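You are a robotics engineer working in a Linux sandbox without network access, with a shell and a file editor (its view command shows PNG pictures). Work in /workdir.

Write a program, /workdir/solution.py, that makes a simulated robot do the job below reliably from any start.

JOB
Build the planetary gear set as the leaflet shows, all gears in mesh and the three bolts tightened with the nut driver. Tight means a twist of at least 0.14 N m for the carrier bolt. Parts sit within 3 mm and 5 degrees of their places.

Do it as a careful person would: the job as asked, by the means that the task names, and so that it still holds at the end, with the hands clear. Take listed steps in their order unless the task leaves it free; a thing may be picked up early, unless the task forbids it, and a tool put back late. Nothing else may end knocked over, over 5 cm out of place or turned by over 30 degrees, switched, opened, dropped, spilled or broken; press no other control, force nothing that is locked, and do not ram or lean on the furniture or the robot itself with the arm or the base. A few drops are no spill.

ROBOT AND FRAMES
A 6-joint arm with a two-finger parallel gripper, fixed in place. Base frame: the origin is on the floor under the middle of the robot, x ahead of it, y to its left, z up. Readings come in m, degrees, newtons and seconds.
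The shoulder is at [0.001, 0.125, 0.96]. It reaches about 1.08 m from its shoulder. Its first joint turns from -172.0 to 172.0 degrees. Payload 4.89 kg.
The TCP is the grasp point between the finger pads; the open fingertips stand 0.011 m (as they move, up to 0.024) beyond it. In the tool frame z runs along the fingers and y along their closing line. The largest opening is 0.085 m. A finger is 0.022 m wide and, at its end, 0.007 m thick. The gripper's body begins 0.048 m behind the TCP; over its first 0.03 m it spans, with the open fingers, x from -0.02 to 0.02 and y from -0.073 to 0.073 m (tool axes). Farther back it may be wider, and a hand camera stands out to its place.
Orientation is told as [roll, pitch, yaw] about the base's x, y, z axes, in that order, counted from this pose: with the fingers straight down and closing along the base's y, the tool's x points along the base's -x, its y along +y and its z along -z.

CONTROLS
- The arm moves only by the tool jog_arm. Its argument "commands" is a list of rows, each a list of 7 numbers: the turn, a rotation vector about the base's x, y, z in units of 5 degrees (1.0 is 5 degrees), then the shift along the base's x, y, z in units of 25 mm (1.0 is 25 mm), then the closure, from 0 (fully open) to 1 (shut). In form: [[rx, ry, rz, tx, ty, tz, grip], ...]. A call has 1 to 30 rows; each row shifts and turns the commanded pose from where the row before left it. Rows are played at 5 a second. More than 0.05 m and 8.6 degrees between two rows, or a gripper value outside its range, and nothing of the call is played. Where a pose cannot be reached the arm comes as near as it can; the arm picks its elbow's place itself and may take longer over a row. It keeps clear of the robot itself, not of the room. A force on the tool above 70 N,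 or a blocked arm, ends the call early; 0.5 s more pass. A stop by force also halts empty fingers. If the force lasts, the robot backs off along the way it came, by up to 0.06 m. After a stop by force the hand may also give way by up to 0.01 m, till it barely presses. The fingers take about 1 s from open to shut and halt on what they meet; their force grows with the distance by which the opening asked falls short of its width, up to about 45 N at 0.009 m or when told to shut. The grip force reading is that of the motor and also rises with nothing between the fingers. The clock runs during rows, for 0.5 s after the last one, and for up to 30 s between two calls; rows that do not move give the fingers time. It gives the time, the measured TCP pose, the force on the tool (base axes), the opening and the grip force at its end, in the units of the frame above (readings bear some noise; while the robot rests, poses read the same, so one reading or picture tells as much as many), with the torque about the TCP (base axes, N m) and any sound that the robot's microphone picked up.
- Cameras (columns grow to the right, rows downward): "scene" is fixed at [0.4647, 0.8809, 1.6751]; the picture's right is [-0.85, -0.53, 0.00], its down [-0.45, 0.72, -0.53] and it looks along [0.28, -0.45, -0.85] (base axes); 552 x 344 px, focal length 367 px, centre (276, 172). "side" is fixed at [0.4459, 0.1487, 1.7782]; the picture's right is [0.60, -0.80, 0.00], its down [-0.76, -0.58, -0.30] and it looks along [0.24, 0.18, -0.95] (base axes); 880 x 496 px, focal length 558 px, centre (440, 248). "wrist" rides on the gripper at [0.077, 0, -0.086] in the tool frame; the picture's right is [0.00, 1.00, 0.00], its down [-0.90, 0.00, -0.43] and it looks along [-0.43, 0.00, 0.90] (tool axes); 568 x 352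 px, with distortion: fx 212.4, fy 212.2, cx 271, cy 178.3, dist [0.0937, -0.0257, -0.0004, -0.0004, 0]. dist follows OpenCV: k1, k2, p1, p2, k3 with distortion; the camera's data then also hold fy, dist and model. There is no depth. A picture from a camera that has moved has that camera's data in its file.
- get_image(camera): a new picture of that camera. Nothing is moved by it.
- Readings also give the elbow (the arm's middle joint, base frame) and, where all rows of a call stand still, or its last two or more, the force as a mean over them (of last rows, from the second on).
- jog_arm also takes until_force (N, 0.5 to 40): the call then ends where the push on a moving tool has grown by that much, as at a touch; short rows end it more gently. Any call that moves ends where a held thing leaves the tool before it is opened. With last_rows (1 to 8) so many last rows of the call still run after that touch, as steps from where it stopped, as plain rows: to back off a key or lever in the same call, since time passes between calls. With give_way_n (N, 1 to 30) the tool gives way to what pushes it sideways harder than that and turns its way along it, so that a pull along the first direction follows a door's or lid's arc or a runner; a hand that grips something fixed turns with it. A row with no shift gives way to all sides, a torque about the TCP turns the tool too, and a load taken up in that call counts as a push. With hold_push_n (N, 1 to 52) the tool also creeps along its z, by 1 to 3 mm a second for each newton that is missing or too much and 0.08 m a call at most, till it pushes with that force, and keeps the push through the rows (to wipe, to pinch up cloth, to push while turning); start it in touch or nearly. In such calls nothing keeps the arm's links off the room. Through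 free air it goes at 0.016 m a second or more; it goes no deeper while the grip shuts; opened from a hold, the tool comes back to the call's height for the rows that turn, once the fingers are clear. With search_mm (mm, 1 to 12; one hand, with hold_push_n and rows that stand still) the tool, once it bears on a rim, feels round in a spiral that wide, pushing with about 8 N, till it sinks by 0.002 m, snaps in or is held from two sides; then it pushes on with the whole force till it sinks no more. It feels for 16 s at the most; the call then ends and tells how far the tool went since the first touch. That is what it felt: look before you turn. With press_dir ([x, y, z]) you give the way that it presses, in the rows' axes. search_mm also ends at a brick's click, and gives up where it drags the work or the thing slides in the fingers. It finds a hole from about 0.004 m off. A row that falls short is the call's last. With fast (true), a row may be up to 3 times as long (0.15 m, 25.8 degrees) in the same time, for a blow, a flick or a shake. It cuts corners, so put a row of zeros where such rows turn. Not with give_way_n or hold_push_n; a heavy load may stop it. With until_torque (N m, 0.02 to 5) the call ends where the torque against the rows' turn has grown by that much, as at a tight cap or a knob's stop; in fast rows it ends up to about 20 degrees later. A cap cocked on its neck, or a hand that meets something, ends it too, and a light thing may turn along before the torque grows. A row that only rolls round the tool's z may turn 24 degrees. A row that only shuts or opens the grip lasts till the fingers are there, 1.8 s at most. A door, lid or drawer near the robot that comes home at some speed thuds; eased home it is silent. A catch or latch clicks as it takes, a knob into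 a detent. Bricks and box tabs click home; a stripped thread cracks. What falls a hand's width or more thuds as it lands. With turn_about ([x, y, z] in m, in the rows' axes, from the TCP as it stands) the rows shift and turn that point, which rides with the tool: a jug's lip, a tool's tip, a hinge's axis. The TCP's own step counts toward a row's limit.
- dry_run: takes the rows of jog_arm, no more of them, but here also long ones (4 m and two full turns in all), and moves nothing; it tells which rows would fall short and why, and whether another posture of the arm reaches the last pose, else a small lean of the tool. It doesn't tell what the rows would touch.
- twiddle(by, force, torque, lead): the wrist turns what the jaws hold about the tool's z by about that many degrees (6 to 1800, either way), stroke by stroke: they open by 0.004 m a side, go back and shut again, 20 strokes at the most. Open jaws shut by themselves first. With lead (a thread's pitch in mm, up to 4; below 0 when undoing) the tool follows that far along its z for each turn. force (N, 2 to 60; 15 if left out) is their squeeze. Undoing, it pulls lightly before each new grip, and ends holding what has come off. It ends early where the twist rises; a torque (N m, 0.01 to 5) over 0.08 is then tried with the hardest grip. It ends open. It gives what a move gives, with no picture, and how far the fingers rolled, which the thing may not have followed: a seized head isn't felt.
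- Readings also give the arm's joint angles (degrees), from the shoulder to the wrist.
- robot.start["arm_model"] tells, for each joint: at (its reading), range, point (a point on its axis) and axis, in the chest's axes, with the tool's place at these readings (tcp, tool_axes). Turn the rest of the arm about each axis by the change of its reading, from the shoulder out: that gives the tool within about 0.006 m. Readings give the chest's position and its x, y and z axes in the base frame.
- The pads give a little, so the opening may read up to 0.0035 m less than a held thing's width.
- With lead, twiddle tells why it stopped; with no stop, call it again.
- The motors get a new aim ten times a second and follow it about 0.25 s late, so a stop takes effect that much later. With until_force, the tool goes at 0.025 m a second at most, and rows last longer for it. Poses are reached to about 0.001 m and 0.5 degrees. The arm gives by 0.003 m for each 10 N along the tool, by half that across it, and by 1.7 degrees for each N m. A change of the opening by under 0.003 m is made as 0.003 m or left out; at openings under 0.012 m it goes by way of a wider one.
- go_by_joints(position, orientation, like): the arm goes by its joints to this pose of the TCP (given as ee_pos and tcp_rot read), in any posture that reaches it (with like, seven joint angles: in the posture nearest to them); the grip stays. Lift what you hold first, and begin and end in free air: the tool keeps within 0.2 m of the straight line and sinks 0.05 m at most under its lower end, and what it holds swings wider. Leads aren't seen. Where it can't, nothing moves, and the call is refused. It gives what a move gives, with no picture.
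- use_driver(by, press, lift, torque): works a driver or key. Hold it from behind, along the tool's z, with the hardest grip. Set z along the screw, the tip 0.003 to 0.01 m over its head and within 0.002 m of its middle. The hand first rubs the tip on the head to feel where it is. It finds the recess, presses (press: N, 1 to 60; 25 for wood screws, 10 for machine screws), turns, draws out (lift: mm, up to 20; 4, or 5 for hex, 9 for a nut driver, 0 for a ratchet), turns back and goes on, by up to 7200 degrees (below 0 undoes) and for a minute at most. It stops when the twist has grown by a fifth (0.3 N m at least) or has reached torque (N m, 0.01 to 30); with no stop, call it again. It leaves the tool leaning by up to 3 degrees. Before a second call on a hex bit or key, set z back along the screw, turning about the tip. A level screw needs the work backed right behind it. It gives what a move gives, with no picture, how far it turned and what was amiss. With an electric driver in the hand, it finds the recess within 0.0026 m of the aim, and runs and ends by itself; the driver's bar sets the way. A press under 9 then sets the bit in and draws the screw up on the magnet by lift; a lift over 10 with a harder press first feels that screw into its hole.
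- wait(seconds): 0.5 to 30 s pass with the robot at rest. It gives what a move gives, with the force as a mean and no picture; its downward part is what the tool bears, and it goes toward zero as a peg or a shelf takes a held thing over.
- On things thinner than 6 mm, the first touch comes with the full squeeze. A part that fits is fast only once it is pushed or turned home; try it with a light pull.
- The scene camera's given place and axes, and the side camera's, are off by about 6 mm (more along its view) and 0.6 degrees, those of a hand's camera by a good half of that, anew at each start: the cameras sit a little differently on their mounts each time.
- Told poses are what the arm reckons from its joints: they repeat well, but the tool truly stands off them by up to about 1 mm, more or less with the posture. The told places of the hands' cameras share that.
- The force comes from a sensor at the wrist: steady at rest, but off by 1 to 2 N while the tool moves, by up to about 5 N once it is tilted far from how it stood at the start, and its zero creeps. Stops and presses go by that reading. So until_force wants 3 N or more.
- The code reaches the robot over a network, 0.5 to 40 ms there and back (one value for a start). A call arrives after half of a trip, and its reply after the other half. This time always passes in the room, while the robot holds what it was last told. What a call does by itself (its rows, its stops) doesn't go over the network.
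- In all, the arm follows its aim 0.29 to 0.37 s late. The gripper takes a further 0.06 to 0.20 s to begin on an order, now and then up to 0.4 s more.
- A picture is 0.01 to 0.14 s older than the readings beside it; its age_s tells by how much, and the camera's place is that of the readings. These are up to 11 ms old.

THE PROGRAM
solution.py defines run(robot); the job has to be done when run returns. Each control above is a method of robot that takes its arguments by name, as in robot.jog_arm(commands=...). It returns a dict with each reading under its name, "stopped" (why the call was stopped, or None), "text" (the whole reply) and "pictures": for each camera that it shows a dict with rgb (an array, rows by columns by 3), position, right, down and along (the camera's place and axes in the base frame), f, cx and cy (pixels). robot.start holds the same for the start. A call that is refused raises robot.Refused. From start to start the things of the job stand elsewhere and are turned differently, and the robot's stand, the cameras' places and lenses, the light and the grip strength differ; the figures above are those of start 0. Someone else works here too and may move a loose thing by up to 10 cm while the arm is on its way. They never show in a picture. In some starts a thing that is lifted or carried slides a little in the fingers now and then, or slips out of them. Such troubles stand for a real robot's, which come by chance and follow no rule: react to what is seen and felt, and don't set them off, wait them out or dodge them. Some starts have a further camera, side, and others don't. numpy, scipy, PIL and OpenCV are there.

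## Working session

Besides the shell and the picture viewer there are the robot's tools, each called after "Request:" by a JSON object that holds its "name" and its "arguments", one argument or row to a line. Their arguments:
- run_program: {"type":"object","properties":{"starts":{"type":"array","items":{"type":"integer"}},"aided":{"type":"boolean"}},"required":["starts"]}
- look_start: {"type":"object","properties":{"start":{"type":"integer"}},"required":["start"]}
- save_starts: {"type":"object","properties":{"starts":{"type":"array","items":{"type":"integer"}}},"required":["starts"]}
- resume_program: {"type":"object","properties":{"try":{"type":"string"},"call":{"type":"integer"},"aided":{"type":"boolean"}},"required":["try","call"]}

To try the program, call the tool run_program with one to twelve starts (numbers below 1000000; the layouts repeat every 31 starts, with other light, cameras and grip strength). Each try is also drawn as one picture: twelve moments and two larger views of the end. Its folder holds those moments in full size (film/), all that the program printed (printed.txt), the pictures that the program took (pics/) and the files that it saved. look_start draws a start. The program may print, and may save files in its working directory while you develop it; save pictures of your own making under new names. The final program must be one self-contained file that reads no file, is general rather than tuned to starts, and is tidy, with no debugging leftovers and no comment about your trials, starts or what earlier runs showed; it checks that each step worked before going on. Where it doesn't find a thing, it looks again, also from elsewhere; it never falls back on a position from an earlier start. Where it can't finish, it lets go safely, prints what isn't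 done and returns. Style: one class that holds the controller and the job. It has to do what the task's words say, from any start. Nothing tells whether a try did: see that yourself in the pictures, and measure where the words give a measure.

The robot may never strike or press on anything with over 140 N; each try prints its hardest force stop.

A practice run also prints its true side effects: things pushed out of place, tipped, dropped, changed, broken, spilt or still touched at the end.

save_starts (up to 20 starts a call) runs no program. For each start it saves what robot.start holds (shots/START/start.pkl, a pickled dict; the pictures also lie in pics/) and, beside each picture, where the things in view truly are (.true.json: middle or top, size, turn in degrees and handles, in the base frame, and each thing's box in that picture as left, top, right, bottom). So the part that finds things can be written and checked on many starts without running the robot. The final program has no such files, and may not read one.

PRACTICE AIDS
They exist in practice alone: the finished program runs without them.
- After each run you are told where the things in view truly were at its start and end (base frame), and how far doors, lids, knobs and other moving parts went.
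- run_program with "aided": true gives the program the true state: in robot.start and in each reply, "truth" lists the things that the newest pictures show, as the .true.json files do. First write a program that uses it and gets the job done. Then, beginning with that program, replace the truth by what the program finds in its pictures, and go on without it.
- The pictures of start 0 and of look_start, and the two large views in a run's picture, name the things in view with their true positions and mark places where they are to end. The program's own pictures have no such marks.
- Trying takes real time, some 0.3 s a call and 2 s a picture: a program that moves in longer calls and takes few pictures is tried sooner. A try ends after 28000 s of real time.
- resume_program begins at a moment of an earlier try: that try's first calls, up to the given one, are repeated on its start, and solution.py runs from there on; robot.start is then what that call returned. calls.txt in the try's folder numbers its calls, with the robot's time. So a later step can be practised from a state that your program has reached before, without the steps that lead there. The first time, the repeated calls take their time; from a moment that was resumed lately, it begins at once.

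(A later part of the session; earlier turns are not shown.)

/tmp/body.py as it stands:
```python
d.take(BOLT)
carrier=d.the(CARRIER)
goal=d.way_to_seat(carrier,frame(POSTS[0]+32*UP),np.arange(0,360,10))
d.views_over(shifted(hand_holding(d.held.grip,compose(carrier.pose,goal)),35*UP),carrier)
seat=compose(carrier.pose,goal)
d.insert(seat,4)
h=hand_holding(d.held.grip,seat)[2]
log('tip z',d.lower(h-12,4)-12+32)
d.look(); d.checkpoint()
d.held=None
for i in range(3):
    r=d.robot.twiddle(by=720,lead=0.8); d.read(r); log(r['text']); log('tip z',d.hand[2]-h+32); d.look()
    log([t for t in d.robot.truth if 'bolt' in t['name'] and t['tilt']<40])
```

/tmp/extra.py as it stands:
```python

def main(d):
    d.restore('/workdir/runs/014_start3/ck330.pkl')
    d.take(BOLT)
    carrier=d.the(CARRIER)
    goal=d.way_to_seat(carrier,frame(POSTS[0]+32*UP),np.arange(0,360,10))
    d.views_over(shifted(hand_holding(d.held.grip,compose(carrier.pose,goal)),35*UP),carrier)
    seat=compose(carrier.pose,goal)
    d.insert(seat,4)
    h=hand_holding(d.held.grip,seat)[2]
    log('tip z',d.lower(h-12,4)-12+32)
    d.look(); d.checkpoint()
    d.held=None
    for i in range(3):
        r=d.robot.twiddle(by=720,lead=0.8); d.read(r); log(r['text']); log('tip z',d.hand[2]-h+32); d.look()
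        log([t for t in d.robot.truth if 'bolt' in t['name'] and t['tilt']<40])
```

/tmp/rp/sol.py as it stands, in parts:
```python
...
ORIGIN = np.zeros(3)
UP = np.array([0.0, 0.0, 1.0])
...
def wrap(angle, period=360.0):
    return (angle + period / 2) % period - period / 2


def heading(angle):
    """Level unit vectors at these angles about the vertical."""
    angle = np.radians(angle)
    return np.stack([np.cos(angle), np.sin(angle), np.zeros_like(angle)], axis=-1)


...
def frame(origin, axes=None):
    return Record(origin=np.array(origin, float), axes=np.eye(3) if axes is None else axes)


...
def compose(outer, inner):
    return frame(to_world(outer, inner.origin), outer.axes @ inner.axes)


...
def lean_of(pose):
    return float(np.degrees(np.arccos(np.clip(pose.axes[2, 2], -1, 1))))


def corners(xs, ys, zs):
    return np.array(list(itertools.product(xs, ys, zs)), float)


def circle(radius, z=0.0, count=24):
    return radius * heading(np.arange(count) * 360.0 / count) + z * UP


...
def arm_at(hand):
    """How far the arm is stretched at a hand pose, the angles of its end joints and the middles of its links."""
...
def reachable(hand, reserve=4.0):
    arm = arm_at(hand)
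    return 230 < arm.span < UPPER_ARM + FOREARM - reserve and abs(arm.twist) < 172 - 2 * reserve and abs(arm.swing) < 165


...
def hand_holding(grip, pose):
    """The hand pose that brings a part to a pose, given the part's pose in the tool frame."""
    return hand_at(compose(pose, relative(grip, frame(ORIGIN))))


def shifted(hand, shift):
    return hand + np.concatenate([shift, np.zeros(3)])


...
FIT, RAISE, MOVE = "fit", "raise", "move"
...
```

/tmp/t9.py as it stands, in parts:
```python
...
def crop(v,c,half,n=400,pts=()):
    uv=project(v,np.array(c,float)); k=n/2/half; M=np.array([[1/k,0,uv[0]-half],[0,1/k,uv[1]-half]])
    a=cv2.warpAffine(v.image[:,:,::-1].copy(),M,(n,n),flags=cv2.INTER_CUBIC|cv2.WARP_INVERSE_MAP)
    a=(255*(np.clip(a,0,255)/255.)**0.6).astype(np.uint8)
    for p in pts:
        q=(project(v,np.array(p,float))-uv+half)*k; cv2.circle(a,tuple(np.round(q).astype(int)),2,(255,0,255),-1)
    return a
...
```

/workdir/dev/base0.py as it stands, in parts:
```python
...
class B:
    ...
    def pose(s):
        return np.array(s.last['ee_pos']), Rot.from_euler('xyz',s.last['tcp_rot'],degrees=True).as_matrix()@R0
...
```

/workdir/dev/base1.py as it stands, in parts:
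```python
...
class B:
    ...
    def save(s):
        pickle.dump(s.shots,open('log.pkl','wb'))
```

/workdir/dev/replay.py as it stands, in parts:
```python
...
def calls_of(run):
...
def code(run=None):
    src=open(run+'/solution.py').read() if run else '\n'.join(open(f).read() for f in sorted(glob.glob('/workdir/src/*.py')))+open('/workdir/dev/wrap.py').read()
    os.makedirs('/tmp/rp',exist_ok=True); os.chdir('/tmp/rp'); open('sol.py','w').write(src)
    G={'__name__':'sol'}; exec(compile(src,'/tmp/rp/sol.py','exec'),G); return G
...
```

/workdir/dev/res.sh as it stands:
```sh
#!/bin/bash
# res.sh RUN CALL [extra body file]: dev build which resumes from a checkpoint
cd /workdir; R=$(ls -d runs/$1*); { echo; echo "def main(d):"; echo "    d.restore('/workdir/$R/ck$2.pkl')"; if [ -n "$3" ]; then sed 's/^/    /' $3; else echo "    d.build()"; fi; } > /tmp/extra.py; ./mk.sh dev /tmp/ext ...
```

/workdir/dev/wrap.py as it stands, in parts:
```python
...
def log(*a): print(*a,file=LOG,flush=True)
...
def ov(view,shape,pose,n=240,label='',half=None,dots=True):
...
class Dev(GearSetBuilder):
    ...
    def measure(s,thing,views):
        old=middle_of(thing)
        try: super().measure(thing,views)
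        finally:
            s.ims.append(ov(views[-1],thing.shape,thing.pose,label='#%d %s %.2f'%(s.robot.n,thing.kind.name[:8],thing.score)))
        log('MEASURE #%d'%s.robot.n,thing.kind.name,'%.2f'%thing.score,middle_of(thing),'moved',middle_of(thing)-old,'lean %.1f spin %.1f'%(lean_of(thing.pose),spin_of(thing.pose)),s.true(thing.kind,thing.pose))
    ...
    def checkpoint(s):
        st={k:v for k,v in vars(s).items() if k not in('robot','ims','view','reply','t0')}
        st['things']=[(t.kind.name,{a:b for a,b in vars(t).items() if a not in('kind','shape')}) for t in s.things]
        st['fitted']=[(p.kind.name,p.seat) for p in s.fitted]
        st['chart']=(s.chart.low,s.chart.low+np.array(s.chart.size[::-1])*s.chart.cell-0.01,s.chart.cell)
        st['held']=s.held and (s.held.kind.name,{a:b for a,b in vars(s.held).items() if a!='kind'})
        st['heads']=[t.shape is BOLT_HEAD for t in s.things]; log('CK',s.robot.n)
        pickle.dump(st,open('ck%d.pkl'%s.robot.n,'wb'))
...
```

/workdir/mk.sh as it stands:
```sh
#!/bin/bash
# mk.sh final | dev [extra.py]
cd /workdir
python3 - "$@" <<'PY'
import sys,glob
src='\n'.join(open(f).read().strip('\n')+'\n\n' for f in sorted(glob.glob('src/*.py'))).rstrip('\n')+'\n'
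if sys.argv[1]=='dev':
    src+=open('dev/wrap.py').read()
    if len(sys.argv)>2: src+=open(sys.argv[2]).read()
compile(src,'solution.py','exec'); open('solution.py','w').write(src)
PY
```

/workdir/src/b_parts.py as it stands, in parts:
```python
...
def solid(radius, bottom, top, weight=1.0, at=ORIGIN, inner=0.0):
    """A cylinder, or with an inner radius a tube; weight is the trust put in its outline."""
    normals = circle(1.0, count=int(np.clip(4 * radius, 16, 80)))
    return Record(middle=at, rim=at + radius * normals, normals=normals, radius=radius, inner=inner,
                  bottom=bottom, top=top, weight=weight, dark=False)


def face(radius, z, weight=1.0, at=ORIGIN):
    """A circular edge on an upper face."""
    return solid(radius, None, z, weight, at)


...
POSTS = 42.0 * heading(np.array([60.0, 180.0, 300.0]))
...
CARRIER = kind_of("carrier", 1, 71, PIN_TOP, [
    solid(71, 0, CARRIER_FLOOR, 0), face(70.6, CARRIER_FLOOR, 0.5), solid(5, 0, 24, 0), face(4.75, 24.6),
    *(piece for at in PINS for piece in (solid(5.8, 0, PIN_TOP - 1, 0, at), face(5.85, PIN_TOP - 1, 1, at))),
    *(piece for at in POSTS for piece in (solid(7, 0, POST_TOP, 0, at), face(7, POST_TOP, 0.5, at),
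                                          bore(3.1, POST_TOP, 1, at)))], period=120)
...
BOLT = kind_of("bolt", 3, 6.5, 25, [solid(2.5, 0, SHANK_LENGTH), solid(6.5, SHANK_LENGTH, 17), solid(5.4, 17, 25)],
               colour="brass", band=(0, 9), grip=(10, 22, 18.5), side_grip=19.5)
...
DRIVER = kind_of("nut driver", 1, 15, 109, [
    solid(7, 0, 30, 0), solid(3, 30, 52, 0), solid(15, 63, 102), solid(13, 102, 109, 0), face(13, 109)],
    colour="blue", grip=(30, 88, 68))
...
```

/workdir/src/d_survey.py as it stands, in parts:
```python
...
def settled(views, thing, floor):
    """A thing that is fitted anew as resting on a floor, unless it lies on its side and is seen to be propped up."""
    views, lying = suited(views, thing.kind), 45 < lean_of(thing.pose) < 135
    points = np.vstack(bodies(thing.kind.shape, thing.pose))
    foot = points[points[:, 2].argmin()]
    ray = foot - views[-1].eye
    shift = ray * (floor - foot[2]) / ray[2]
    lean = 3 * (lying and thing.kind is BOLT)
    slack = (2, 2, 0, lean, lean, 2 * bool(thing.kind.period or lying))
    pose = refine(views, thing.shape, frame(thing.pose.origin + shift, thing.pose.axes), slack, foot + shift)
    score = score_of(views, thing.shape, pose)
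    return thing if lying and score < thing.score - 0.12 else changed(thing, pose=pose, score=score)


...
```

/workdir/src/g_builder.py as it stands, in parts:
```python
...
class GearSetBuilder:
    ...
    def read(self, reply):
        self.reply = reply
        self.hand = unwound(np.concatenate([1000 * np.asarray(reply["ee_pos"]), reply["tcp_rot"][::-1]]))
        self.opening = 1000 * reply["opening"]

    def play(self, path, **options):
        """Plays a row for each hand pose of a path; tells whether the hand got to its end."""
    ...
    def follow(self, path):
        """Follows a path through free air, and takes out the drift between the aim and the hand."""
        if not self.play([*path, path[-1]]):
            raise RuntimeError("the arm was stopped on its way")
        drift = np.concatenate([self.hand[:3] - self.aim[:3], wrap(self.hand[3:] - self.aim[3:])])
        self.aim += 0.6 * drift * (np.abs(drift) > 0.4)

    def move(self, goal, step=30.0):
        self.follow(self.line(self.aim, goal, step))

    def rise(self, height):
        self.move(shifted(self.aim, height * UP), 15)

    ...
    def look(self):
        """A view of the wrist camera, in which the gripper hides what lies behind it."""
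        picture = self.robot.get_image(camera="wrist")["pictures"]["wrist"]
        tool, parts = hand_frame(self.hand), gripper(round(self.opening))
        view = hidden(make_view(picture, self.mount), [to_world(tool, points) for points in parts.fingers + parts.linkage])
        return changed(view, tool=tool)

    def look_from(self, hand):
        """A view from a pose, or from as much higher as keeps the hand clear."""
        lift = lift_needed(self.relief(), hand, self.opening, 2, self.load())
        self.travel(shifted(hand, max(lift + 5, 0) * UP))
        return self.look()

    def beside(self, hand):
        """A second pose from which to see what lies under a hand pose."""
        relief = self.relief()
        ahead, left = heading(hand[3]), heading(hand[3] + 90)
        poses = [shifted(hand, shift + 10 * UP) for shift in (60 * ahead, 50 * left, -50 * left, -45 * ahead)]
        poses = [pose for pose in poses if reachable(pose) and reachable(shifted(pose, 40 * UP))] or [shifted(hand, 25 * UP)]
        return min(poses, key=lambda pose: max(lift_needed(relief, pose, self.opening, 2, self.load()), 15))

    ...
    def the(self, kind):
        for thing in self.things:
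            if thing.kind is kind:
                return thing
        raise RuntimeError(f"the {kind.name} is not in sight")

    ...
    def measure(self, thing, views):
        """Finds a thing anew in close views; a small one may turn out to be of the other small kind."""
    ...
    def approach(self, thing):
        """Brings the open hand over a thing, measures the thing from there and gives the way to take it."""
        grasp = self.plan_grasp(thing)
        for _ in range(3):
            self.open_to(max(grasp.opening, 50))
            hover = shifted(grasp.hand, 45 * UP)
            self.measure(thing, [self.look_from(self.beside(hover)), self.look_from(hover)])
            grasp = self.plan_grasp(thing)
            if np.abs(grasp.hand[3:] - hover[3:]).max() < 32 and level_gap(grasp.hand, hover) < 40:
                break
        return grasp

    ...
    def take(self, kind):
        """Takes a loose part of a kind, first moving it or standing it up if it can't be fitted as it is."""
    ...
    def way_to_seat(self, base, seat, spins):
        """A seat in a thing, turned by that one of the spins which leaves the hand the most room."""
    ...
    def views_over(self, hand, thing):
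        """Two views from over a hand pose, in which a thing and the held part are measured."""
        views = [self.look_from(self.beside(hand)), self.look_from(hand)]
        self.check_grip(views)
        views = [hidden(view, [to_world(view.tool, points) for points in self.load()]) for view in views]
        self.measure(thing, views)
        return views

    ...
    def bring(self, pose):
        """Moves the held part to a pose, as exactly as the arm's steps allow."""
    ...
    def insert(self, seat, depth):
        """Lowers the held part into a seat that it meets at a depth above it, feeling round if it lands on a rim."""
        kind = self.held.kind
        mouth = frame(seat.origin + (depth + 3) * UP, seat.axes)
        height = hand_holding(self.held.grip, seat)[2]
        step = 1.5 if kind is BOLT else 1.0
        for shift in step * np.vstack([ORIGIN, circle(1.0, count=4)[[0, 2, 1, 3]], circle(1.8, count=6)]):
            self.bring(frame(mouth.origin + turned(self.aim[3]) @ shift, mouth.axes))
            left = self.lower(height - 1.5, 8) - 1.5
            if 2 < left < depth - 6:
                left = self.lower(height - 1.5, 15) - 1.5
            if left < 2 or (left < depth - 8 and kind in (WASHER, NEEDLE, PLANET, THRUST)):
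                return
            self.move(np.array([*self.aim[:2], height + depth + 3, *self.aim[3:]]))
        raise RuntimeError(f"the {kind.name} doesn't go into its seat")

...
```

```bash
cd /workdir; python3 - <<'E'
p='src/g_builder.py'; s=open(p).read()
s=s.replace('''            self.measure(thing, [self.look_from(self.beside(hover)), self.look_from(hover)])
''','''            poses = [self.beside(hover)]
            if grasp.purpose == RAISE:
                sides = [shifted(hover, side * heading(hover[3] + 90)) for side in (85, -85)]
                poses = [pose for pose in sides if reachable(shifted(pose, 40 * UP))] or poses
            self.measure(thing, [self.look_from(pose) for pose in (*poses, hover)])
''')
s=s.replace('''        step = 1.5 if kind is BOLT else 1.0
        for shift in step * np.vstack([ORIGIN, circle(1.0, count=4)[[0, 2, 1, 3]], circle(1.8, count=6)]):
''','''        shifts = np.vstack([ORIGIN, circle(1.0, count=4), circle(1.8, count=6)])
        if abs(self.held.grip.axes[2, 2]) < 0.95 and kind is BOLT:
            shifts = corners((0,), (0, 1.3, -1.3), (0, 1.7, -1.7, 3.4, -3.4, 5.1, -5.1))[:, ::-1]
        for shift in shifts:
''')
open(p,'w').write(s)
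p='dev/wrap.py'; s=open(p).read()
s=s.replace("            s.ims.append(ov(views[-1],thing.shape,thing.pose,label='#%d %s %.2f'%(s.robot.n,thing.kind.name[:8],thing.score)))","            for v in views[-(3 if len(views)>2 else 1):]: s.ims.append(ov(v,thing.shape,thing.pose,label='#%d %s %.2f'%(s.robot.n,thing.kind.name[:8],thing.score)))")
open(p,'w').write(s)
E
dev/res.sh 014 330 /tmp/body.py
```

```text
runs/014_start3
```

Request:
{"name": "resume_program", "arguments": {
  "try": "014_start3",
  "call": 330,
  "aided": true
}}

```text
start 3: the program ran to its end; ended at 767 s after 59 calls; force stops 0; side effects: none; picture: runs/017_start3/film.png
truly, at the start (base frame, m): planet carrier middle [0.783, 0.262, 0.757], turned 178.0 degrees; bronze thrust washer middle [0.618, 0.552, 0.759], turned -90.0 degrees; bronze thrust washer middle [0.618, 0.504, 0.759], turned -90.0 degrees; bronze thrust washer middle [0.618, 0.456, 0.759], turned -90.0 degrees; bronze thrust washer middle [0.618, 0.408, 0.759], turned -90.0 degrees; needle bearing middle [0.558, 0.329, 0.749], turned -16.0 degrees; planet gear middle [0.593, -0.068, 0.749], turned 86.0 degrees; needle bearing middle [0.511, 0.498, 0.749], turned 105.0 degrees; planet gear middle [0.496, 0.294, 0.749], turned -22.0 degrees; needle bearing middle [0.469, 0.443, 0.749], turned 78.0 degrees; planet gear middle [0.517, -0.142, 0.749], turned 116.0 degrees; sun gear middle [0.484, 0.573, 0.768], turned 33.0 degrees; ring gear middle [0.716, 0.068, 0.756], turned -39.0 degrees; carrier plate middle [0.744, 0.467, 0.75], turned 18.0 degrees; thrust bearing middle [0.5, 0.187, 0.745], turned -69.0 degrees; carrier bolt middle [0.777, 0.621, 0.747], turned 134.0 degrees
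truly, at the end (base frame, m): planet carrier middle [0.782, 0.262, 0.757], turned 177.0 degrees; planet gear middle [0.74, 0.264, 0.761], turned -63.0 degrees; planet gear middle [0.804, 0.297, 0.761], turned 128.0 degrees; sun gear middle [0.782, 0.263, 0.78], turned -1.0 degrees; ring gear middle [0.781, 0.262, 0.766], turned -63.0 degrees; carrier plate middle [0.782, 0.262, 0.781], turned 58.0 degrees; thrust bearing middle [0.5, 0.187, 0.745], turned -69.0 degrees; carrier bolt middle [0.777, 0.621, 0.747], turned 134.0 degrees; carrier bolt middle [0.763, 0.3, 0.773], turned 127.0 degrees; carrier bolt middle [0.699, 0.654, 0.747], turned -28.0 degrees; leaflet middle [1.016, 0.33, 0.873], turned -90.0 degrees; parts board middle [0.59, 0.48, 0.754], turned -90.0 degrees; blue nut driver middle [0.773, -0.104, 0.798], turned -78.0 degrees; tool block middle [0.773, -0.104, 0.753], turned -78.0 degrees
```

```bash
cd /workdir; cut -c1-420 runs/017_start3/log.txt | grep -E -v '^   #[0-9]+ jog [0-9]+  t|^(time|tcp_rot|ee_pos|chest|elbow|joint|moment|contact|grasp)' | head -70
```

```text
MEASURE #335 bolt 0.67 [624.47 244.3  745.9 ] moved [ 6.53  1.18 -6.44] lean 84.7 spin -166.9 TRUE d=[ 0.47  0.3  -1.1 ] tilt 90 
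PICK #335 bolt move cost 200.3 [606.81 241.25 766.09   9.78   0.     0.  ] 22
   #338 jog 15 {'until_force': 5.0} t=525 [606.9 241.4 766.6] [9.7 0.1 0.1] F [0.2, 0.5, -0.3] M [-0.05, 0.01, 0.0] op 22.4 0.0    
   #342 jog 5 {'until_force': 4} t=534 [608.2 232.1 766.4] [84.3  0.1  0.3] F [-0.1, 0.1, -0.4] M [-0.01, -0.04, -0.01] op 10.0 36.8 stopped in row 5: FORCE   
MEASURE #351 bolt 0.66 [608.67 250.34 746.43] moved [-1.33  0.34  0.52] lean 93.1 spin 73.4 TRUE d=[-0.33  0.34 -0.57] tilt 90 
PICK #351 bolt raise cost 102.4 [605.71 225.17 761.98 -96.71  60.     0.  ] 22
   #354 jog 16 {'until_force': 5.0} t=556 [605.5 225.5 761.9] [-96.5  60.1   0.1] F [-2.9, 1.5, -2.1] M [0.1, -0.24, -0.36] op 21.6 0.0    
GRIP #360 bolt [ 5.88  0.06 39.91] change [0. 0. 0.] [0. 0. 0.] score 0.61 TRUE d=[0.31 1.04 0.63] tilt 3 
MEASURE #360 wooden block 0.82 [590.34 480.69 754.25] moved [-0.5   0.66  0.29] lean 0.0 spin -89.6 
   #363 jog 5 {'until_force': 8} t=571 [548.7 452.1 795.7] [ 40.2 -33.   -0.3] F [-1.9, 0.3, -1.1] M [0.02, -0.31, -0.14] op 10.0 37.0    
MEASURE #370 bolt 0.53 [561.42 463.02 765.25] moved [-0.05  0.52  0.  ] lean 0.0 spin 40.4 TRUE d=[ 0.42  0.02 -0.75] tilt 0 
PICK #370 bolt fit cost 0.0 [561.42 463.02 795.28  40.38   0.     0.  ] 22
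   #373 jog 16 {'until_force': 5.0} t=587 [561.7 462.9 796.1] [40.4  0.2 -0.1] F [-0.1, 0.5, -0.4] M [-0.05, -0.03, 0.01] op 21.6 0.0    
GRIP #379 bolt [-0.01  0.04 43.35] change [0. 0. 0.] [0. 0. 0.] score 0.45 TRUE d=[-0.14  0.13 -0.65] tilt 0 
MEASURE #379 carrier 0.73 [782.15 261.92 757.25] moved [ 0.49 -0.45  0.  ] lean 0.0 spin 57.2 TRUE d=[ 0.15 -0.08  0.25] tilt 0 dyaw 0.2
   #381 jog 3 {'until_force': 8} t=599 [763.2 299.  813.9] [-62.6   0.3  -0.1] F [-0.7, 0.6, -0.4] M [-0.08, -0.11, -0.01] op 10.0 37.1    
   #382 jog 4 {'until_force': 4} t=600 [762.7 299.5 809.2] [-62.7   0.3  -0.1] F [0.0, 0.4, 0.3] M [-0.03, -0.02, -0.02] op 10.0 36.5 stopped in row 4: FORCE   
tip z 26.100538652524733
CK 383
   #384 twi 0 {'by': 720, 'lead': 0.8} t=650 [762.8 299.4 807.8] [-62.8   0.8   0. ] F [-0.1, 0.2, -0.6] M [-0.03, -0.03, -0.03] op 15.6 0.0    fingers rolled: 720.0 | strokes: 5
mean force: [-0.02, 0.34, -0.61]
opening: 0.0156
fingers rolled: 720.0
strokes: 5
tip z 24.700538652524642
[{'name': 'carrier bolt', 'centre': [0.763, 0.3, 0.777], 'size': [0.013, 0.013, 0.025], 'yaw': 117.0, 'tilt': 0, 'foot_top_z': [0.764, 0.789]}]
   #386 twi 0 {'by': 720, 'lead': 0.8} t=700 [763.  299.2 806.4] [-62.8   1.1  -0.4] F [-0.4, 0.2, -0.6] M [-0.01, -0.08, -0.02] op 15.6 0.1    fingers rolled: 720.0 | strokes: 5
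mean force: [-0.61, 0.28, -0.54]
opening: 0.0156
fingers rolled: 720.0
strokes: 5
tip z 23.300538652524665
[{'name': 'carrier bolt', 'centre': [0.763, 0.3, 0.775], 'size': [0.013, 0.013, 0.025], 'yaw': 117.0, 'tilt': 0, 'foot_top_z': [0.762, 0.787]}]
   #388 twi 0 {'by': 720, 'lead': 0.8} t=767 [762.8 299.8 804.1] [-34.7   2.    0. ] F [-0.4, 0.7, -0.4] M [-0.09, -0.07, -0.01] op 16.4 0.0 it turns too hard, or the strokes slip, at about 0.16 N m   fingers rolled: 680.0 | strokes: 7 | stopped: it turns too hard, or the strokes slip, at about 0.16 N m
mean force: [-0.38, 0.54, -0.33]
opening: 0.0164
fingers rolled: 680.0
strokes: 7
stopped: it turns too hard, or the strokes slip, at about 0.16 N m
tip z 21.00053865252471
[{'name': 'carrier bolt', 'centre': [0.763, 0.3, 0.773], 'size': [0.013, 0.013, 0.025], 'yaw': 127.0, 'tilt': 0, 'foot_top_z': [0.76, 0.785]}]
END real 613s cpu 5s
```

View /workdir/runs/017_start3/sheet0.png

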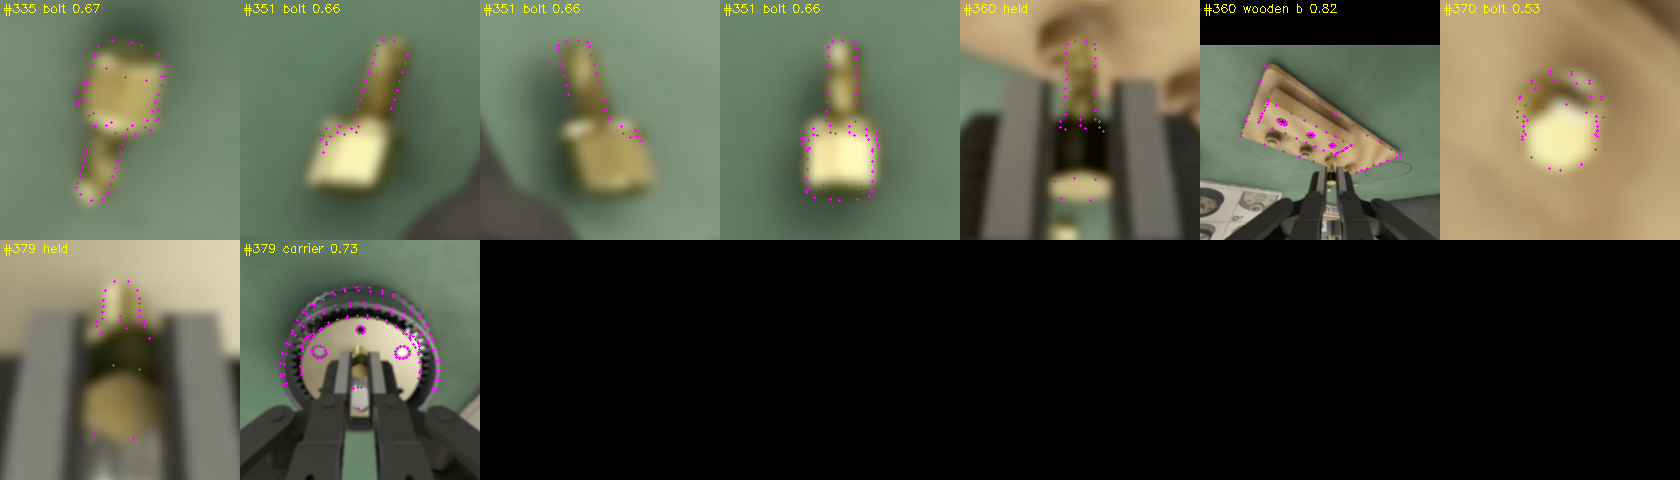

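```bash
cd /workdir
python3 - <<'E'
p='src/b_parts.py'; s=open(p).read()
s=s.replace('''    solid(7, 0, 30, 0), solid(3, 30, 52, 0), solid(15, 63, 102), solid(13, 102, 109, 0), face(13, 109)],''','''    solid(7, 5, 30, 0), solid(3, 30, 52, 0), solid(15, 63, 102), solid(13, 102, 111, 0), face(13, 111)],''')
open(p,'w').write(s)
p='src/d_survey.py'; s=open(p).read()
s=s.replace("    foot = points[points[:, 2].argmin()]\n","    foot = points[points[:, 2].argmin()] if lean_of(thing.pose) > 45 else thing.pose.origin\n")
open(p,'w').write(s)
E
cat > /tmp/body.py <<'E'
z0=d.hand[2]; d.held=None
r=d.robot.twiddle(by=300,lead=1.0); d.read(r); d.aim=d.hand.copy(); d.closure=1-d.opening/85; log('real',time.time()-d.t0)
d.rise(45); d.look()
log([t for t in d.robot.truth if 'bolt' in t['name'] and t['tilt']<40])
d.take(DRIVER); d.rise(20); d.look(); d.rise(30); d.look()
carrier=d.the(CARRIER)
goal=d.way_to_seat(carrier,frame(POSTS[0]+(50+6-5)*UP),np.arange(0,360,15))
d.views_over(shifted(hand_holding(d.held.grip,compose(carrier.pose,goal)),25*UP),carrier)
d.bring(compose(carrier.pose,goal)); d.look(); d.checkpoint(); log('real',time.time()-d.t0)
for i in range(4):
    r=d.robot.use_driver(by=2400,press=10,lift=9,torque=0.2); d.read(r); log(r['text']); d.look(); log('real',time.time()-d.t0)
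    log([t for t in d.robot.truth if ('bolt' in t['name'] and t['tilt']<40) or 'driver' in t['name']])
    if r['stopped']: break
E
dev/res.sh 017 383 /tmp/body.py
```

```text
runs/017_start3
```

Request:
{"name": "resume_program", "arguments": {
  "try": "017_start3",
  "call": 383,
  "aided": true
}}

```text
start 3: the program ran to its end; ended at 739 s after 28 calls; force stops 0; side effects: gs driver is still touched; picture: runs/018_start3/film.png
truly, at the start (base frame, m): planet carrier middle [0.783, 0.262, 0.757], turned 178.0 degrees; bronze thrust washer middle [0.618, 0.552, 0.759], turned -90.0 degrees; bronze thrust washer middle [0.618, 0.504, 0.759], turned -90.0 degrees; bronze thrust washer middle [0.618, 0.456, 0.759], turned -90.0 degrees; bronze thrust washer middle [0.618, 0.408, 0.759], turned -90.0 degrees; needle bearing middle [0.558, 0.329, 0.749], turned -16.0 degrees; planet gear middle [0.593, -0.068, 0.749], turned 86.0 degrees; needle bearing middle [0.511, 0.498, 0.749], turned 105.0 degrees; planet gear middle [0.496, 0.294, 0.749], turned -22.0 degrees; needle bearing middle [0.469, 0.443, 0.749], turned 78.0 degrees; planet gear middle [0.517, -0.142, 0.749], turned 116.0 degrees; sun gear middle [0.484, 0.573, 0.768], turned 33.0 degrees; ring gear middle [0.716, 0.068, 0.756], turned -39.0 degrees; carrier plate middle [0.744, 0.467, 0.75], turned 18.0 degrees; thrust bearing middle [0.5, 0.187, 0.745], turned -69.0 degrees; carrier bolt middle [0.777, 0.621, 0.747], turned 134.0 degrees
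truly, at the end (base frame, m): planet carrier middle [0.782, 0.262, 0.757], turned 177.0 degrees; planet gear middle [0.741, 0.264, 0.761], turned -63.0 degrees; planet gear middle [0.804, 0.297, 0.761], turned 128.0 degrees; sun gear middle [0.782, 0.263, 0.78], turned -1.0 degrees; ring gear middle [0.781, 0.262, 0.766], turned -63.0 degrees; carrier plate middle [0.781, 0.263, 0.781], turned 57.0 degrees; thrust bearing middle [0.5, 0.187, 0.745], turned -69.0 degrees; carrier bolt middle [0.777, 0.621, 0.747], turned 134.0 degrees; carrier bolt middle [0.763, 0.3, 0.778], turned 121.0 degrees; carrier bolt middle [0.699, 0.654, 0.747], turned -28.0 degrees; blue nut driver middle [0.749, 0.3, 0.829], turned -165.0 degrees; parts board middle [0.59, 0.48, 0.754], turned -90.0 degrees; leaflet middle [1.016, 0.33, 0.873], turned -90.0 degrees; tool block middle [0.773, -0.104, 0.753], turned -78.0 degrees
```

```bash
cd /workdir; cut -c1-520 runs/018_start3/log.txt | grep -E -v '^(time|tcp_rot|ee_pos|chest|elbow|joint|moment|contact|grasp|mean|opening)' | head -70
```

```text
   #384 twi 0 {'by': 300, 'lead': 1.0} t=628 [763.  299.4 808.1] [-2.6  0.3  0.4] F [-0.2, 0.3, -0.6] M [-0.05, -0.04, -0.01] op 15.6 0.1    fingers rolled: 300.0 | strokes: 3
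real 93.39613127708435
   #385 jog 5  t=629 [762.5 299.5 853.1] [-2.6  0.3  0.4] F [-0.7, 0.6, -0.5] M [-0.06, -0.11, -0.03] op 15.6 0.1    
[{'name': 'carrier bolt', 'centre': [0.763, 0.3, 0.778], 'size': [0.013, 0.013, 0.025], 'yaw': 177.0, 'tilt': 0, 'foot_top_z': [0.765, 0.791]}]
   #387 jog 1  t=631 [762.5 299.5 853.1] [-2.6  0.3  0.4] F [-0.7, 0.5, -0.4] M [-0.06, -0.11, -0.03] op 49.7 0.0    
   #388 jog 19  t=636 [ 831.4 -116.2  885.8] [-12.2   0.2  -0.1] F [-0.5, 0.9, -0.8] M [-0.13, -0.07, 0.0] op 49.7 0.0    
   #390 jog 6  t=638 [ 773.4 -103.3  875.7] [-12.2   0.2  -0.1] F [-0.4, 0.0, -0.5] M [0.0, -0.06, -0.01] op 49.7 0.0    
MEASURE #391 nut driver 0.74 [ 772.13 -103.1   794.25] moved [-0.24  0.63  0.22] lean 0.0 spin 0.0 
PICK #391 nut driver fit cost 0.1 [ 772.13 -103.1   830.99  -12.      0.      0.  ] 42
   #392 jog 1  t=639 [ 773.4 -103.3  875.6] [-12.2   0.2  -0.1] F [-0.2, -0.1, -0.5] M [0.02, -0.05, -0.01] op 41.6 0.1    
   #393 jog 2  t=640 [ 772.  -103.   875.6] [-12.2   0.2  -0.1] F [-0.5, 0.4, -0.4] M [-0.06, -0.09, -0.01] op 41.6 0.0    
   #394 jog 15 {'until_force': 5.0} t=644 [ 772.4 -103.2  830.8] [-12.2   0.2  -0.1] F [-0.7, 0.3, -0.1] M [-0.03, -0.11, 0.0] op 41.6 0.0    
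   #395 jog 1  t=645 [ 772.4 -103.2  830.9] [-12.2   0.2  -0.1] F [-0.6, 0.3, 0.2] M [-0.04, -0.1, 0.0] op 29.6 36.5    
   #396 jog 3  t=646 [ 772.2 -103.2  845.9] [-12.2   0.2  -0.1] F [-0.6, -0.1, -1.2] M [0.03, -0.09, -0.04] op 29.6 37.1    
   #397 jog 3  t=648 [ 772.1 -103.2  865.9] [-12.2   0.2  -0.1] F [-0.8, 0.3, -1.8] M [-0.06, -0.11, -0.03] op 29.6 37.3    
   #399 jog 4  t=649 [ 772.3 -103.3  895.9] [-12.2   0.2  -0.1] F [-0.2, -0.1, -1.9] M [0.02, -0.03, -0.04] op 29.6 36.1    
   #401 jog 19  t=654 [815.4 328.9 916.5] [29.9 -0.1 -0.3] F [-0.5, -0.2, -1.2] M [0.04, -0.08, -0.02] op 29.6 36.7    
   #403 jog 6  t=656 [763.7 299.2 906.8] [29.9  0.4 -0.3] F [-0.2, 0.5, -1.1] M [-0.06, -0.04, 0.0] op 29.6 36.4    
GRIP #404 nut driver [ 0.28 -2.68 91.12] change [ 0.31 -2.83 -0.02] [ 1.33 -0.03 -0.  ] score 0.40 
MEASURE #404 carrier 0.71 [781.82 261.97 757.25] moved [-0.33  0.05  0.  ] lean 0.0 spin 58.2 TRUE d=[-0.18 -0.03  0.25] tilt 0 dyaw 1.2
   #405 jog 2  t=658 [762.2 299.8 881.7] [31.1  0.3  0.8] F [-0.5, 0.8, -1.1] M [-0.13, -0.09, -0.01] op 29.6 37.1    
   #406 jog 2  t=658 [762.3 299.7 881.5] [31.1  0.3  1.3] F [-0.5, 0.4, -0.8] M [-0.05, -0.09, -0.01] op 29.6 37.2    
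CK 407
real 120.2124400138855
   #408 use 0 {'by': 2400, 'press': 10, 'lift': 9, 'torque': 0.2} t=723 [763.  289.7 877.5] [-128.8    0.5    3.9] F [-0.2, 0.2, -1.3] M [-0.03, -0.05, -0.04] op 29.6 36.1    turned: 31.0
turned: 31.0
real 376.9902172088623
[{'name': 'carrier bolt', 'centre': [0.763, 0.3, 0.778], 'size': [0.013, 0.013, 0.025], 'yaw': 148.0, 'tilt': 0, 'foot_top_z': [0.765, 0.79]}, {'name': 'blue nut driver', 'centre': [0.764, 0.288, 0.845], 'size': [0.03, 0.03, 0.106], 'yaw': 165.0, 'tilt': 4, 'foot_top_z': [0.79, 0.899]}]
   #410 use 0 {'by': 2400, 'press': 10, 'lift': 9, 'torque': 0.2} t=739 [747.  297.7 861.6] [-96.    1.6   3.6] F [0.1, -0.2, -0.6] M [-0.03, -0.12, -0.02] op 29.6 37.2 the bit has left its recess   turned: 210.0 | stopped: the bit has left its recess
turned: 210.0
stopped: the bit has left its recess
real 445.75842905044556
[{'name': 'carrier bolt', 'centre': [0.763, 0.3, 0.778], 'size': [0.013, 0.013, 0.025], 'yaw': 121.0, 'tilt': 0, 'foot_top_z': [0.765, 0.79]}, {'name': 'blue nut driver', 'centre': [0.749, 0.3, 0.829], 'size': [0.03, 0.03, 0.106], 'yaw': -165.0, 'tilt': 13, 'foot_top_z': [0.773, 0.886]}]
END real 446s cpu 2s
```

View /workdir/runs/018_start3/sheet0.png

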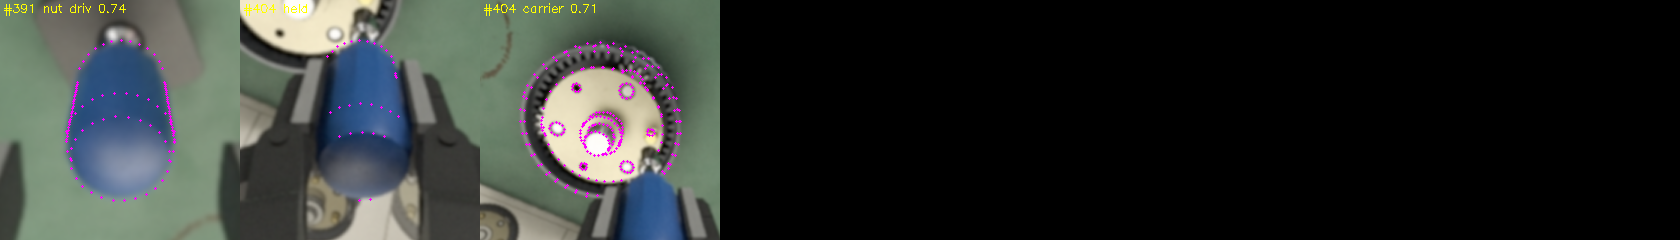

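```bash
cd /workdir; ls runs/018_start3/pics | grep png; cat > /tmp/t.py <<'E'
import sys; sys.path.insert(0,'/workdir/dev')
from replay import *
run,calls=calls_of('018')
ims=[]
for i,(n,k,r) in enumerate(calls):
    if n=='get_image' and 383+i in (398,400,402,407,409,411):
        ims.append(Image.open(r['pictures']['wrist']['file']).crop((221,130,321,290)).resize((300,480),Image.BICUBIC))
        print(383+i,[t for t in r['truth'] if 'driver' in t['name']])
o=Image.new('RGB',(1800,480))
for i,m in enumerate(ims): o.paste(m,(300*i,0))
o.save('/tmp/a.png')
E
python3 /tmp/t.py
```

```text
433_wrist.png
437_wrist.png
440_wrist.png
442_wrist.png
449_wrist.png
451_wrist.png
453_wrist.png
455_wrist.png
458_wrist.png
461_wrist.png
463_wrist.png
398 [{'name': 'blue nut driver', 'centre': [0.773, -0.103, 0.833], 'size': [0.03, 0.03, 0.106], 'yaw': -78.0, 'tilt': 0, 'foot_top_z': [0.78, 0.886]}]
400 [{'name': 'blue nut driver', 'centre': [0.773, -0.103, 0.863], 'size': [0.03, 0.03, 0.106], 'yaw': -78.0, 'tilt': 0, 'foot_top_z': [0.81, 0.916]}]
402 [{'name': 'blue nut driver', 'centre': [0.816, 0.329, 0.884], 'size': [0.03, 0.03, 0.106], 'yaw': -36.0, 'tilt': 1, 'foot_top_z': [0.83, 0.937]}]
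407 [{'name': 'blue nut driver', 'centre': [0.762, 0.301, 0.849], 'size': [0.03, 0.03, 0.106], 'yaw': -35.0, 'tilt': 1, 'foot_top_z': [0.795, 0.902]}]
409 [{'name': 'blue nut driver', 'centre': [0.764, 0.288, 0.845], 'size': [0.03, 0.03, 0.106], 'yaw': 165.0, 'tilt': 4, 'foot_top_z': [0.79, 0.899]}]
411 [{'name': 'blue nut driver', 'centre': [0.749, 0.3, 0.829], 'size': [0.03, 0.03, 0.106], 'yaw': -165.0, 'tilt': 13, 'foot_top_z': [0.773, 0.886]}]
```

View /tmp/a.png

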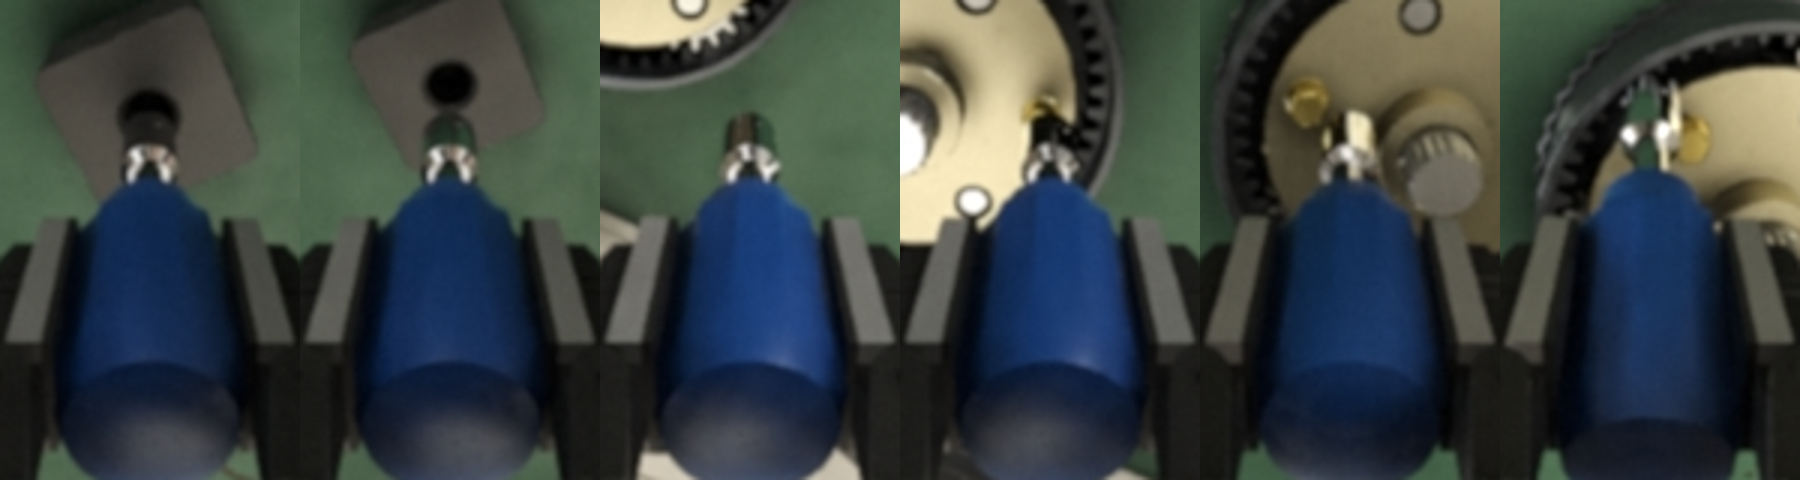

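```bash
cd /workdir; cat > /tmp/body.py <<'E'
def tr():
    d.look(); log('real %.0f'%(time.time()-d.t0),[(t['centre'],t['yaw'],t['tilt'],t['foot_top_z']) for t in d.robot.truth if ('bolt' in t['name'] and t['tilt']<40) or 'driver' in t['name']])
goal=np.array([762.6,299.4,881.5,31,0,0]); d.move(goal); d.move(goal); tr()
for i in range(2):
    r=d.robot.use_driver(by=2400,press=10,lift=9,torque=0.2); d.read(r); tr()
    if r['stopped'] or r['turned']<100: break
E
dev/res.sh 018 407 /tmp/body.py
```

```text
runs/018_start3
```

Request:
{"name": "resume_program", "arguments": {
  "try": "018_start3",
  "call": 407,
  "aided": true
}}

```text
start 3: the program ran to its end; ended at 720 s after 5 calls; force stops 0; side effects: gs driver is still touched; picture: runs/019_start3/film.png
truly, at the start (base frame, m): planet carrier middle [0.783, 0.262, 0.757], turned 178.0 degrees; bronze thrust washer middle [0.618, 0.552, 0.759], turned -90.0 degrees; bronze thrust washer middle [0.618, 0.504, 0.759], turned -90.0 degrees; bronze thrust washer middle [0.618, 0.456, 0.759], turned -90.0 degrees; bronze thrust washer middle [0.618, 0.408, 0.759], turned -90.0 degrees; needle bearing middle [0.558, 0.329, 0.749], turned -16.0 degrees; planet gear middle [0.593, -0.068, 0.749], turned 86.0 degrees; needle bearing middle [0.511, 0.498, 0.749], turned 105.0 degrees; planet gear middle [0.496, 0.294, 0.749], turned -22.0 degrees; needle bearing middle [0.469, 0.443, 0.749], turned 78.0 degrees; planet gear middle [0.517, -0.142, 0.749], turned 116.0 degrees; sun gear middle [0.484, 0.573, 0.768], turned 33.0 degrees; ring gear middle [0.716, 0.068, 0.756], turned -39.0 degrees; carrier plate middle [0.744, 0.467, 0.75], turned 18.0 degrees; thrust bearing middle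 [0.5, 0.187, 0.745], turned -69.0 degrees; carrier bolt middle [0.777, 0.621, 0.747], turned 134.0 degrees
truly, at the end (base frame, m): planet carrier middle [0.782, 0.262, 0.757], turned 177.0 degrees; planet gear middle [0.801, 0.225, 0.761], turned 32.0 degrees; planet gear middle [0.74, 0.264, 0.761], turned -63.0 degrees; planet gear middle [0.803, 0.297, 0.761], turned 128.0 degrees; sun gear middle [0.782, 0.263, 0.78], turned -1.0 degrees; ring gear middle [0.781, 0.261, 0.766], turned -63.0 degrees; carrier plate middle [0.782, 0.262, 0.781], turned 58.0 degrees; thrust bearing middle [0.5, 0.187, 0.745], turned -69.0 degrees; carrier bolt middle [0.777, 0.621, 0.747], turned 134.0 degrees; carrier bolt middle [0.763, 0.299, 0.777], turned -132.0 degrees; carrier bolt middle [0.699, 0.654, 0.747], turned -28.0 degrees; blue nut driver middle [0.764, 0.301, 0.845], turned 165.0 degrees; leaflet middle [1.016, 0.33, 0.873], turned -90.0 degrees; parts board middle [0.59, 0.48, 0.754], turned -90.0 degrees; tool block middle [0.773, -0.104, 0.753], turned -78.0 degrees
```

```bash
cd /workdir; cut -c1-420 runs/019_start3/log.txt
```

```text
   #408 jog 2  t=660 [762.7 299.6 881.7] [31.  0.  0.] F [-0.7, -0.1, -1.1] M [0.02, -0.12, -0.02] op 29.6 37.0    
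   #409 jog 2  t=661 [762.7 299.4 881.8] [31.1  0.   0. ] F [-0.3, 0.3, -1.4] M [-0.03, -0.07, -0.02] op 29.6 37.0    
real 3 [([0.763, 0.3, 0.778], 177.0, 0, [0.765, 0.791]), ([0.763, 0.3, 0.849], -35.0, 0, [0.796, 0.902])]
   #411 use 0 {'by': 2400, 'press': 10, 'lift': 9, 'torque': 0.2} t=720 [765.3 302.  877.8] [-128.4   -2.4   -0.3] F [-0.6, 0.5, -0.9] M [-0.06, -0.08, -0.02] op 29.6 36.6    turned: 61.0
real 302 [([0.763, 0.299, 0.777], -132.0, 0, [0.764, 0.79]), ([0.764, 0.301, 0.845], 165.0, 2, [0.791, 0.899])]
END real 302s cpu 1s
```

```bash
cd /workdir
cat > /tmp/body.py <<'E'
def tr():
    d.look(); log('real %.0f'%(time.time()-d.t0),[(t['centre'],t['yaw'],t['tilt'],t['foot_top_z']) for t in d.robot.truth if ('bolt' in t['name'] and t['tilt']<40) or 'driver' in t['name']])
sw=arm_at(d.aim).swing; log('swing',sw)
for i in range(8):
    top=np.array([762.6,299.4,879.0,sw+150,0,0])
    d.move(np.array([*top[:3],d.aim[3],0,0])); d.follow(list(np.linspace(d.aim,top,15)[1:]))
    step=20 if i<4 else 5
    for part in range(1 if i<4 else 2):
        ok=d.play([d.aim-np.array([0,0,0,step*k,0,0]) for k in range(1,16 if i<4 else 31)],hold_push_n=8,until_torque=0.15)
        d.aim[2]=d.hand[2]
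        if not ok: break
    tr()
    if not ok:
        d.read(d.robot.wait(seconds=0.6)); d.checkpoint(); break
E
dev/res.sh 018 407 /tmp/body.py
```

```text
runs/018_start3
```

Request:
{"name": "resume_program", "arguments": {
  "try": "018_start3",
  "call": 407,
  "aided": true
}}

```text
start 3: the program ran to its end; ended at 749 s after 32 calls; force stops 0; side effects: gs driver is still touched; picture: runs/020_start3/film.png
truly, at the start (base frame, m): planet carrier middle [0.783, 0.262, 0.757], turned 178.0 degrees; bronze thrust washer middle [0.618, 0.552, 0.759], turned -90.0 degrees; bronze thrust washer middle [0.618, 0.504, 0.759], turned -90.0 degrees; bronze thrust washer middle [0.618, 0.456, 0.759], turned -90.0 degrees; bronze thrust washer middle [0.618, 0.408, 0.759], turned -90.0 degrees; needle bearing middle [0.558, 0.329, 0.749], turned -16.0 degrees; planet gear middle [0.593, -0.068, 0.749], turned 86.0 degrees; needle bearing middle [0.511, 0.498, 0.749], turned 105.0 degrees; planet gear middle [0.496, 0.294, 0.749], turned -22.0 degrees; needle bearing middle [0.469, 0.443, 0.749], turned 78.0 degrees; planet gear middle [0.517, -0.142, 0.749], turned 116.0 degrees; sun gear middle [0.484, 0.573, 0.768], turned 33.0 degrees; ring gear middle [0.716, 0.068, 0.756], turned -39.0 degrees; carrier plate middle [0.744, 0.467, 0.75], turned 18.0 degrees; thrust bearing middle [0.5, 0.187, 0.745], turned -69.0 degrees; carrier bolt middle [0.777, 0.621, 0.747], turned 134.0 degrees
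truly, at the end (base frame, m): planet carrier middle [0.782, 0.262, 0.757], turned 177.0 degrees; planet gear middle [0.801, 0.225, 0.761], turned 32.0 degrees; planet gear middle [0.741, 0.264, 0.761], turned -63.0 degrees; planet gear middle [0.804, 0.297, 0.761], turned 128.0 degrees; sun gear middle [0.782, 0.263, 0.78], turned -1.0 degrees; ring gear middle [0.781, 0.262, 0.766], turned -63.0 degrees; carrier plate middle [0.782, 0.262, 0.781], turned 58.0 degrees; thrust bearing middle [0.5, 0.187, 0.745], turned -69.0 degrees; carrier bolt middle [0.777, 0.621, 0.747], turned 134.0 degrees; carrier bolt middle [0.699, 0.654, 0.747], turned -28.0 degrees; blue nut driver middle [0.762, 0.299, 0.83], turned 158.0 degrees; leaflet middle [1.016, 0.33, 0.873], turned -90.0 degrees; parts board middle [0.59, 0.48, 0.754], turned -90.0 degrees; tool block middle [0.773, -0.104, 0.753], turned -78.0 degrees
```

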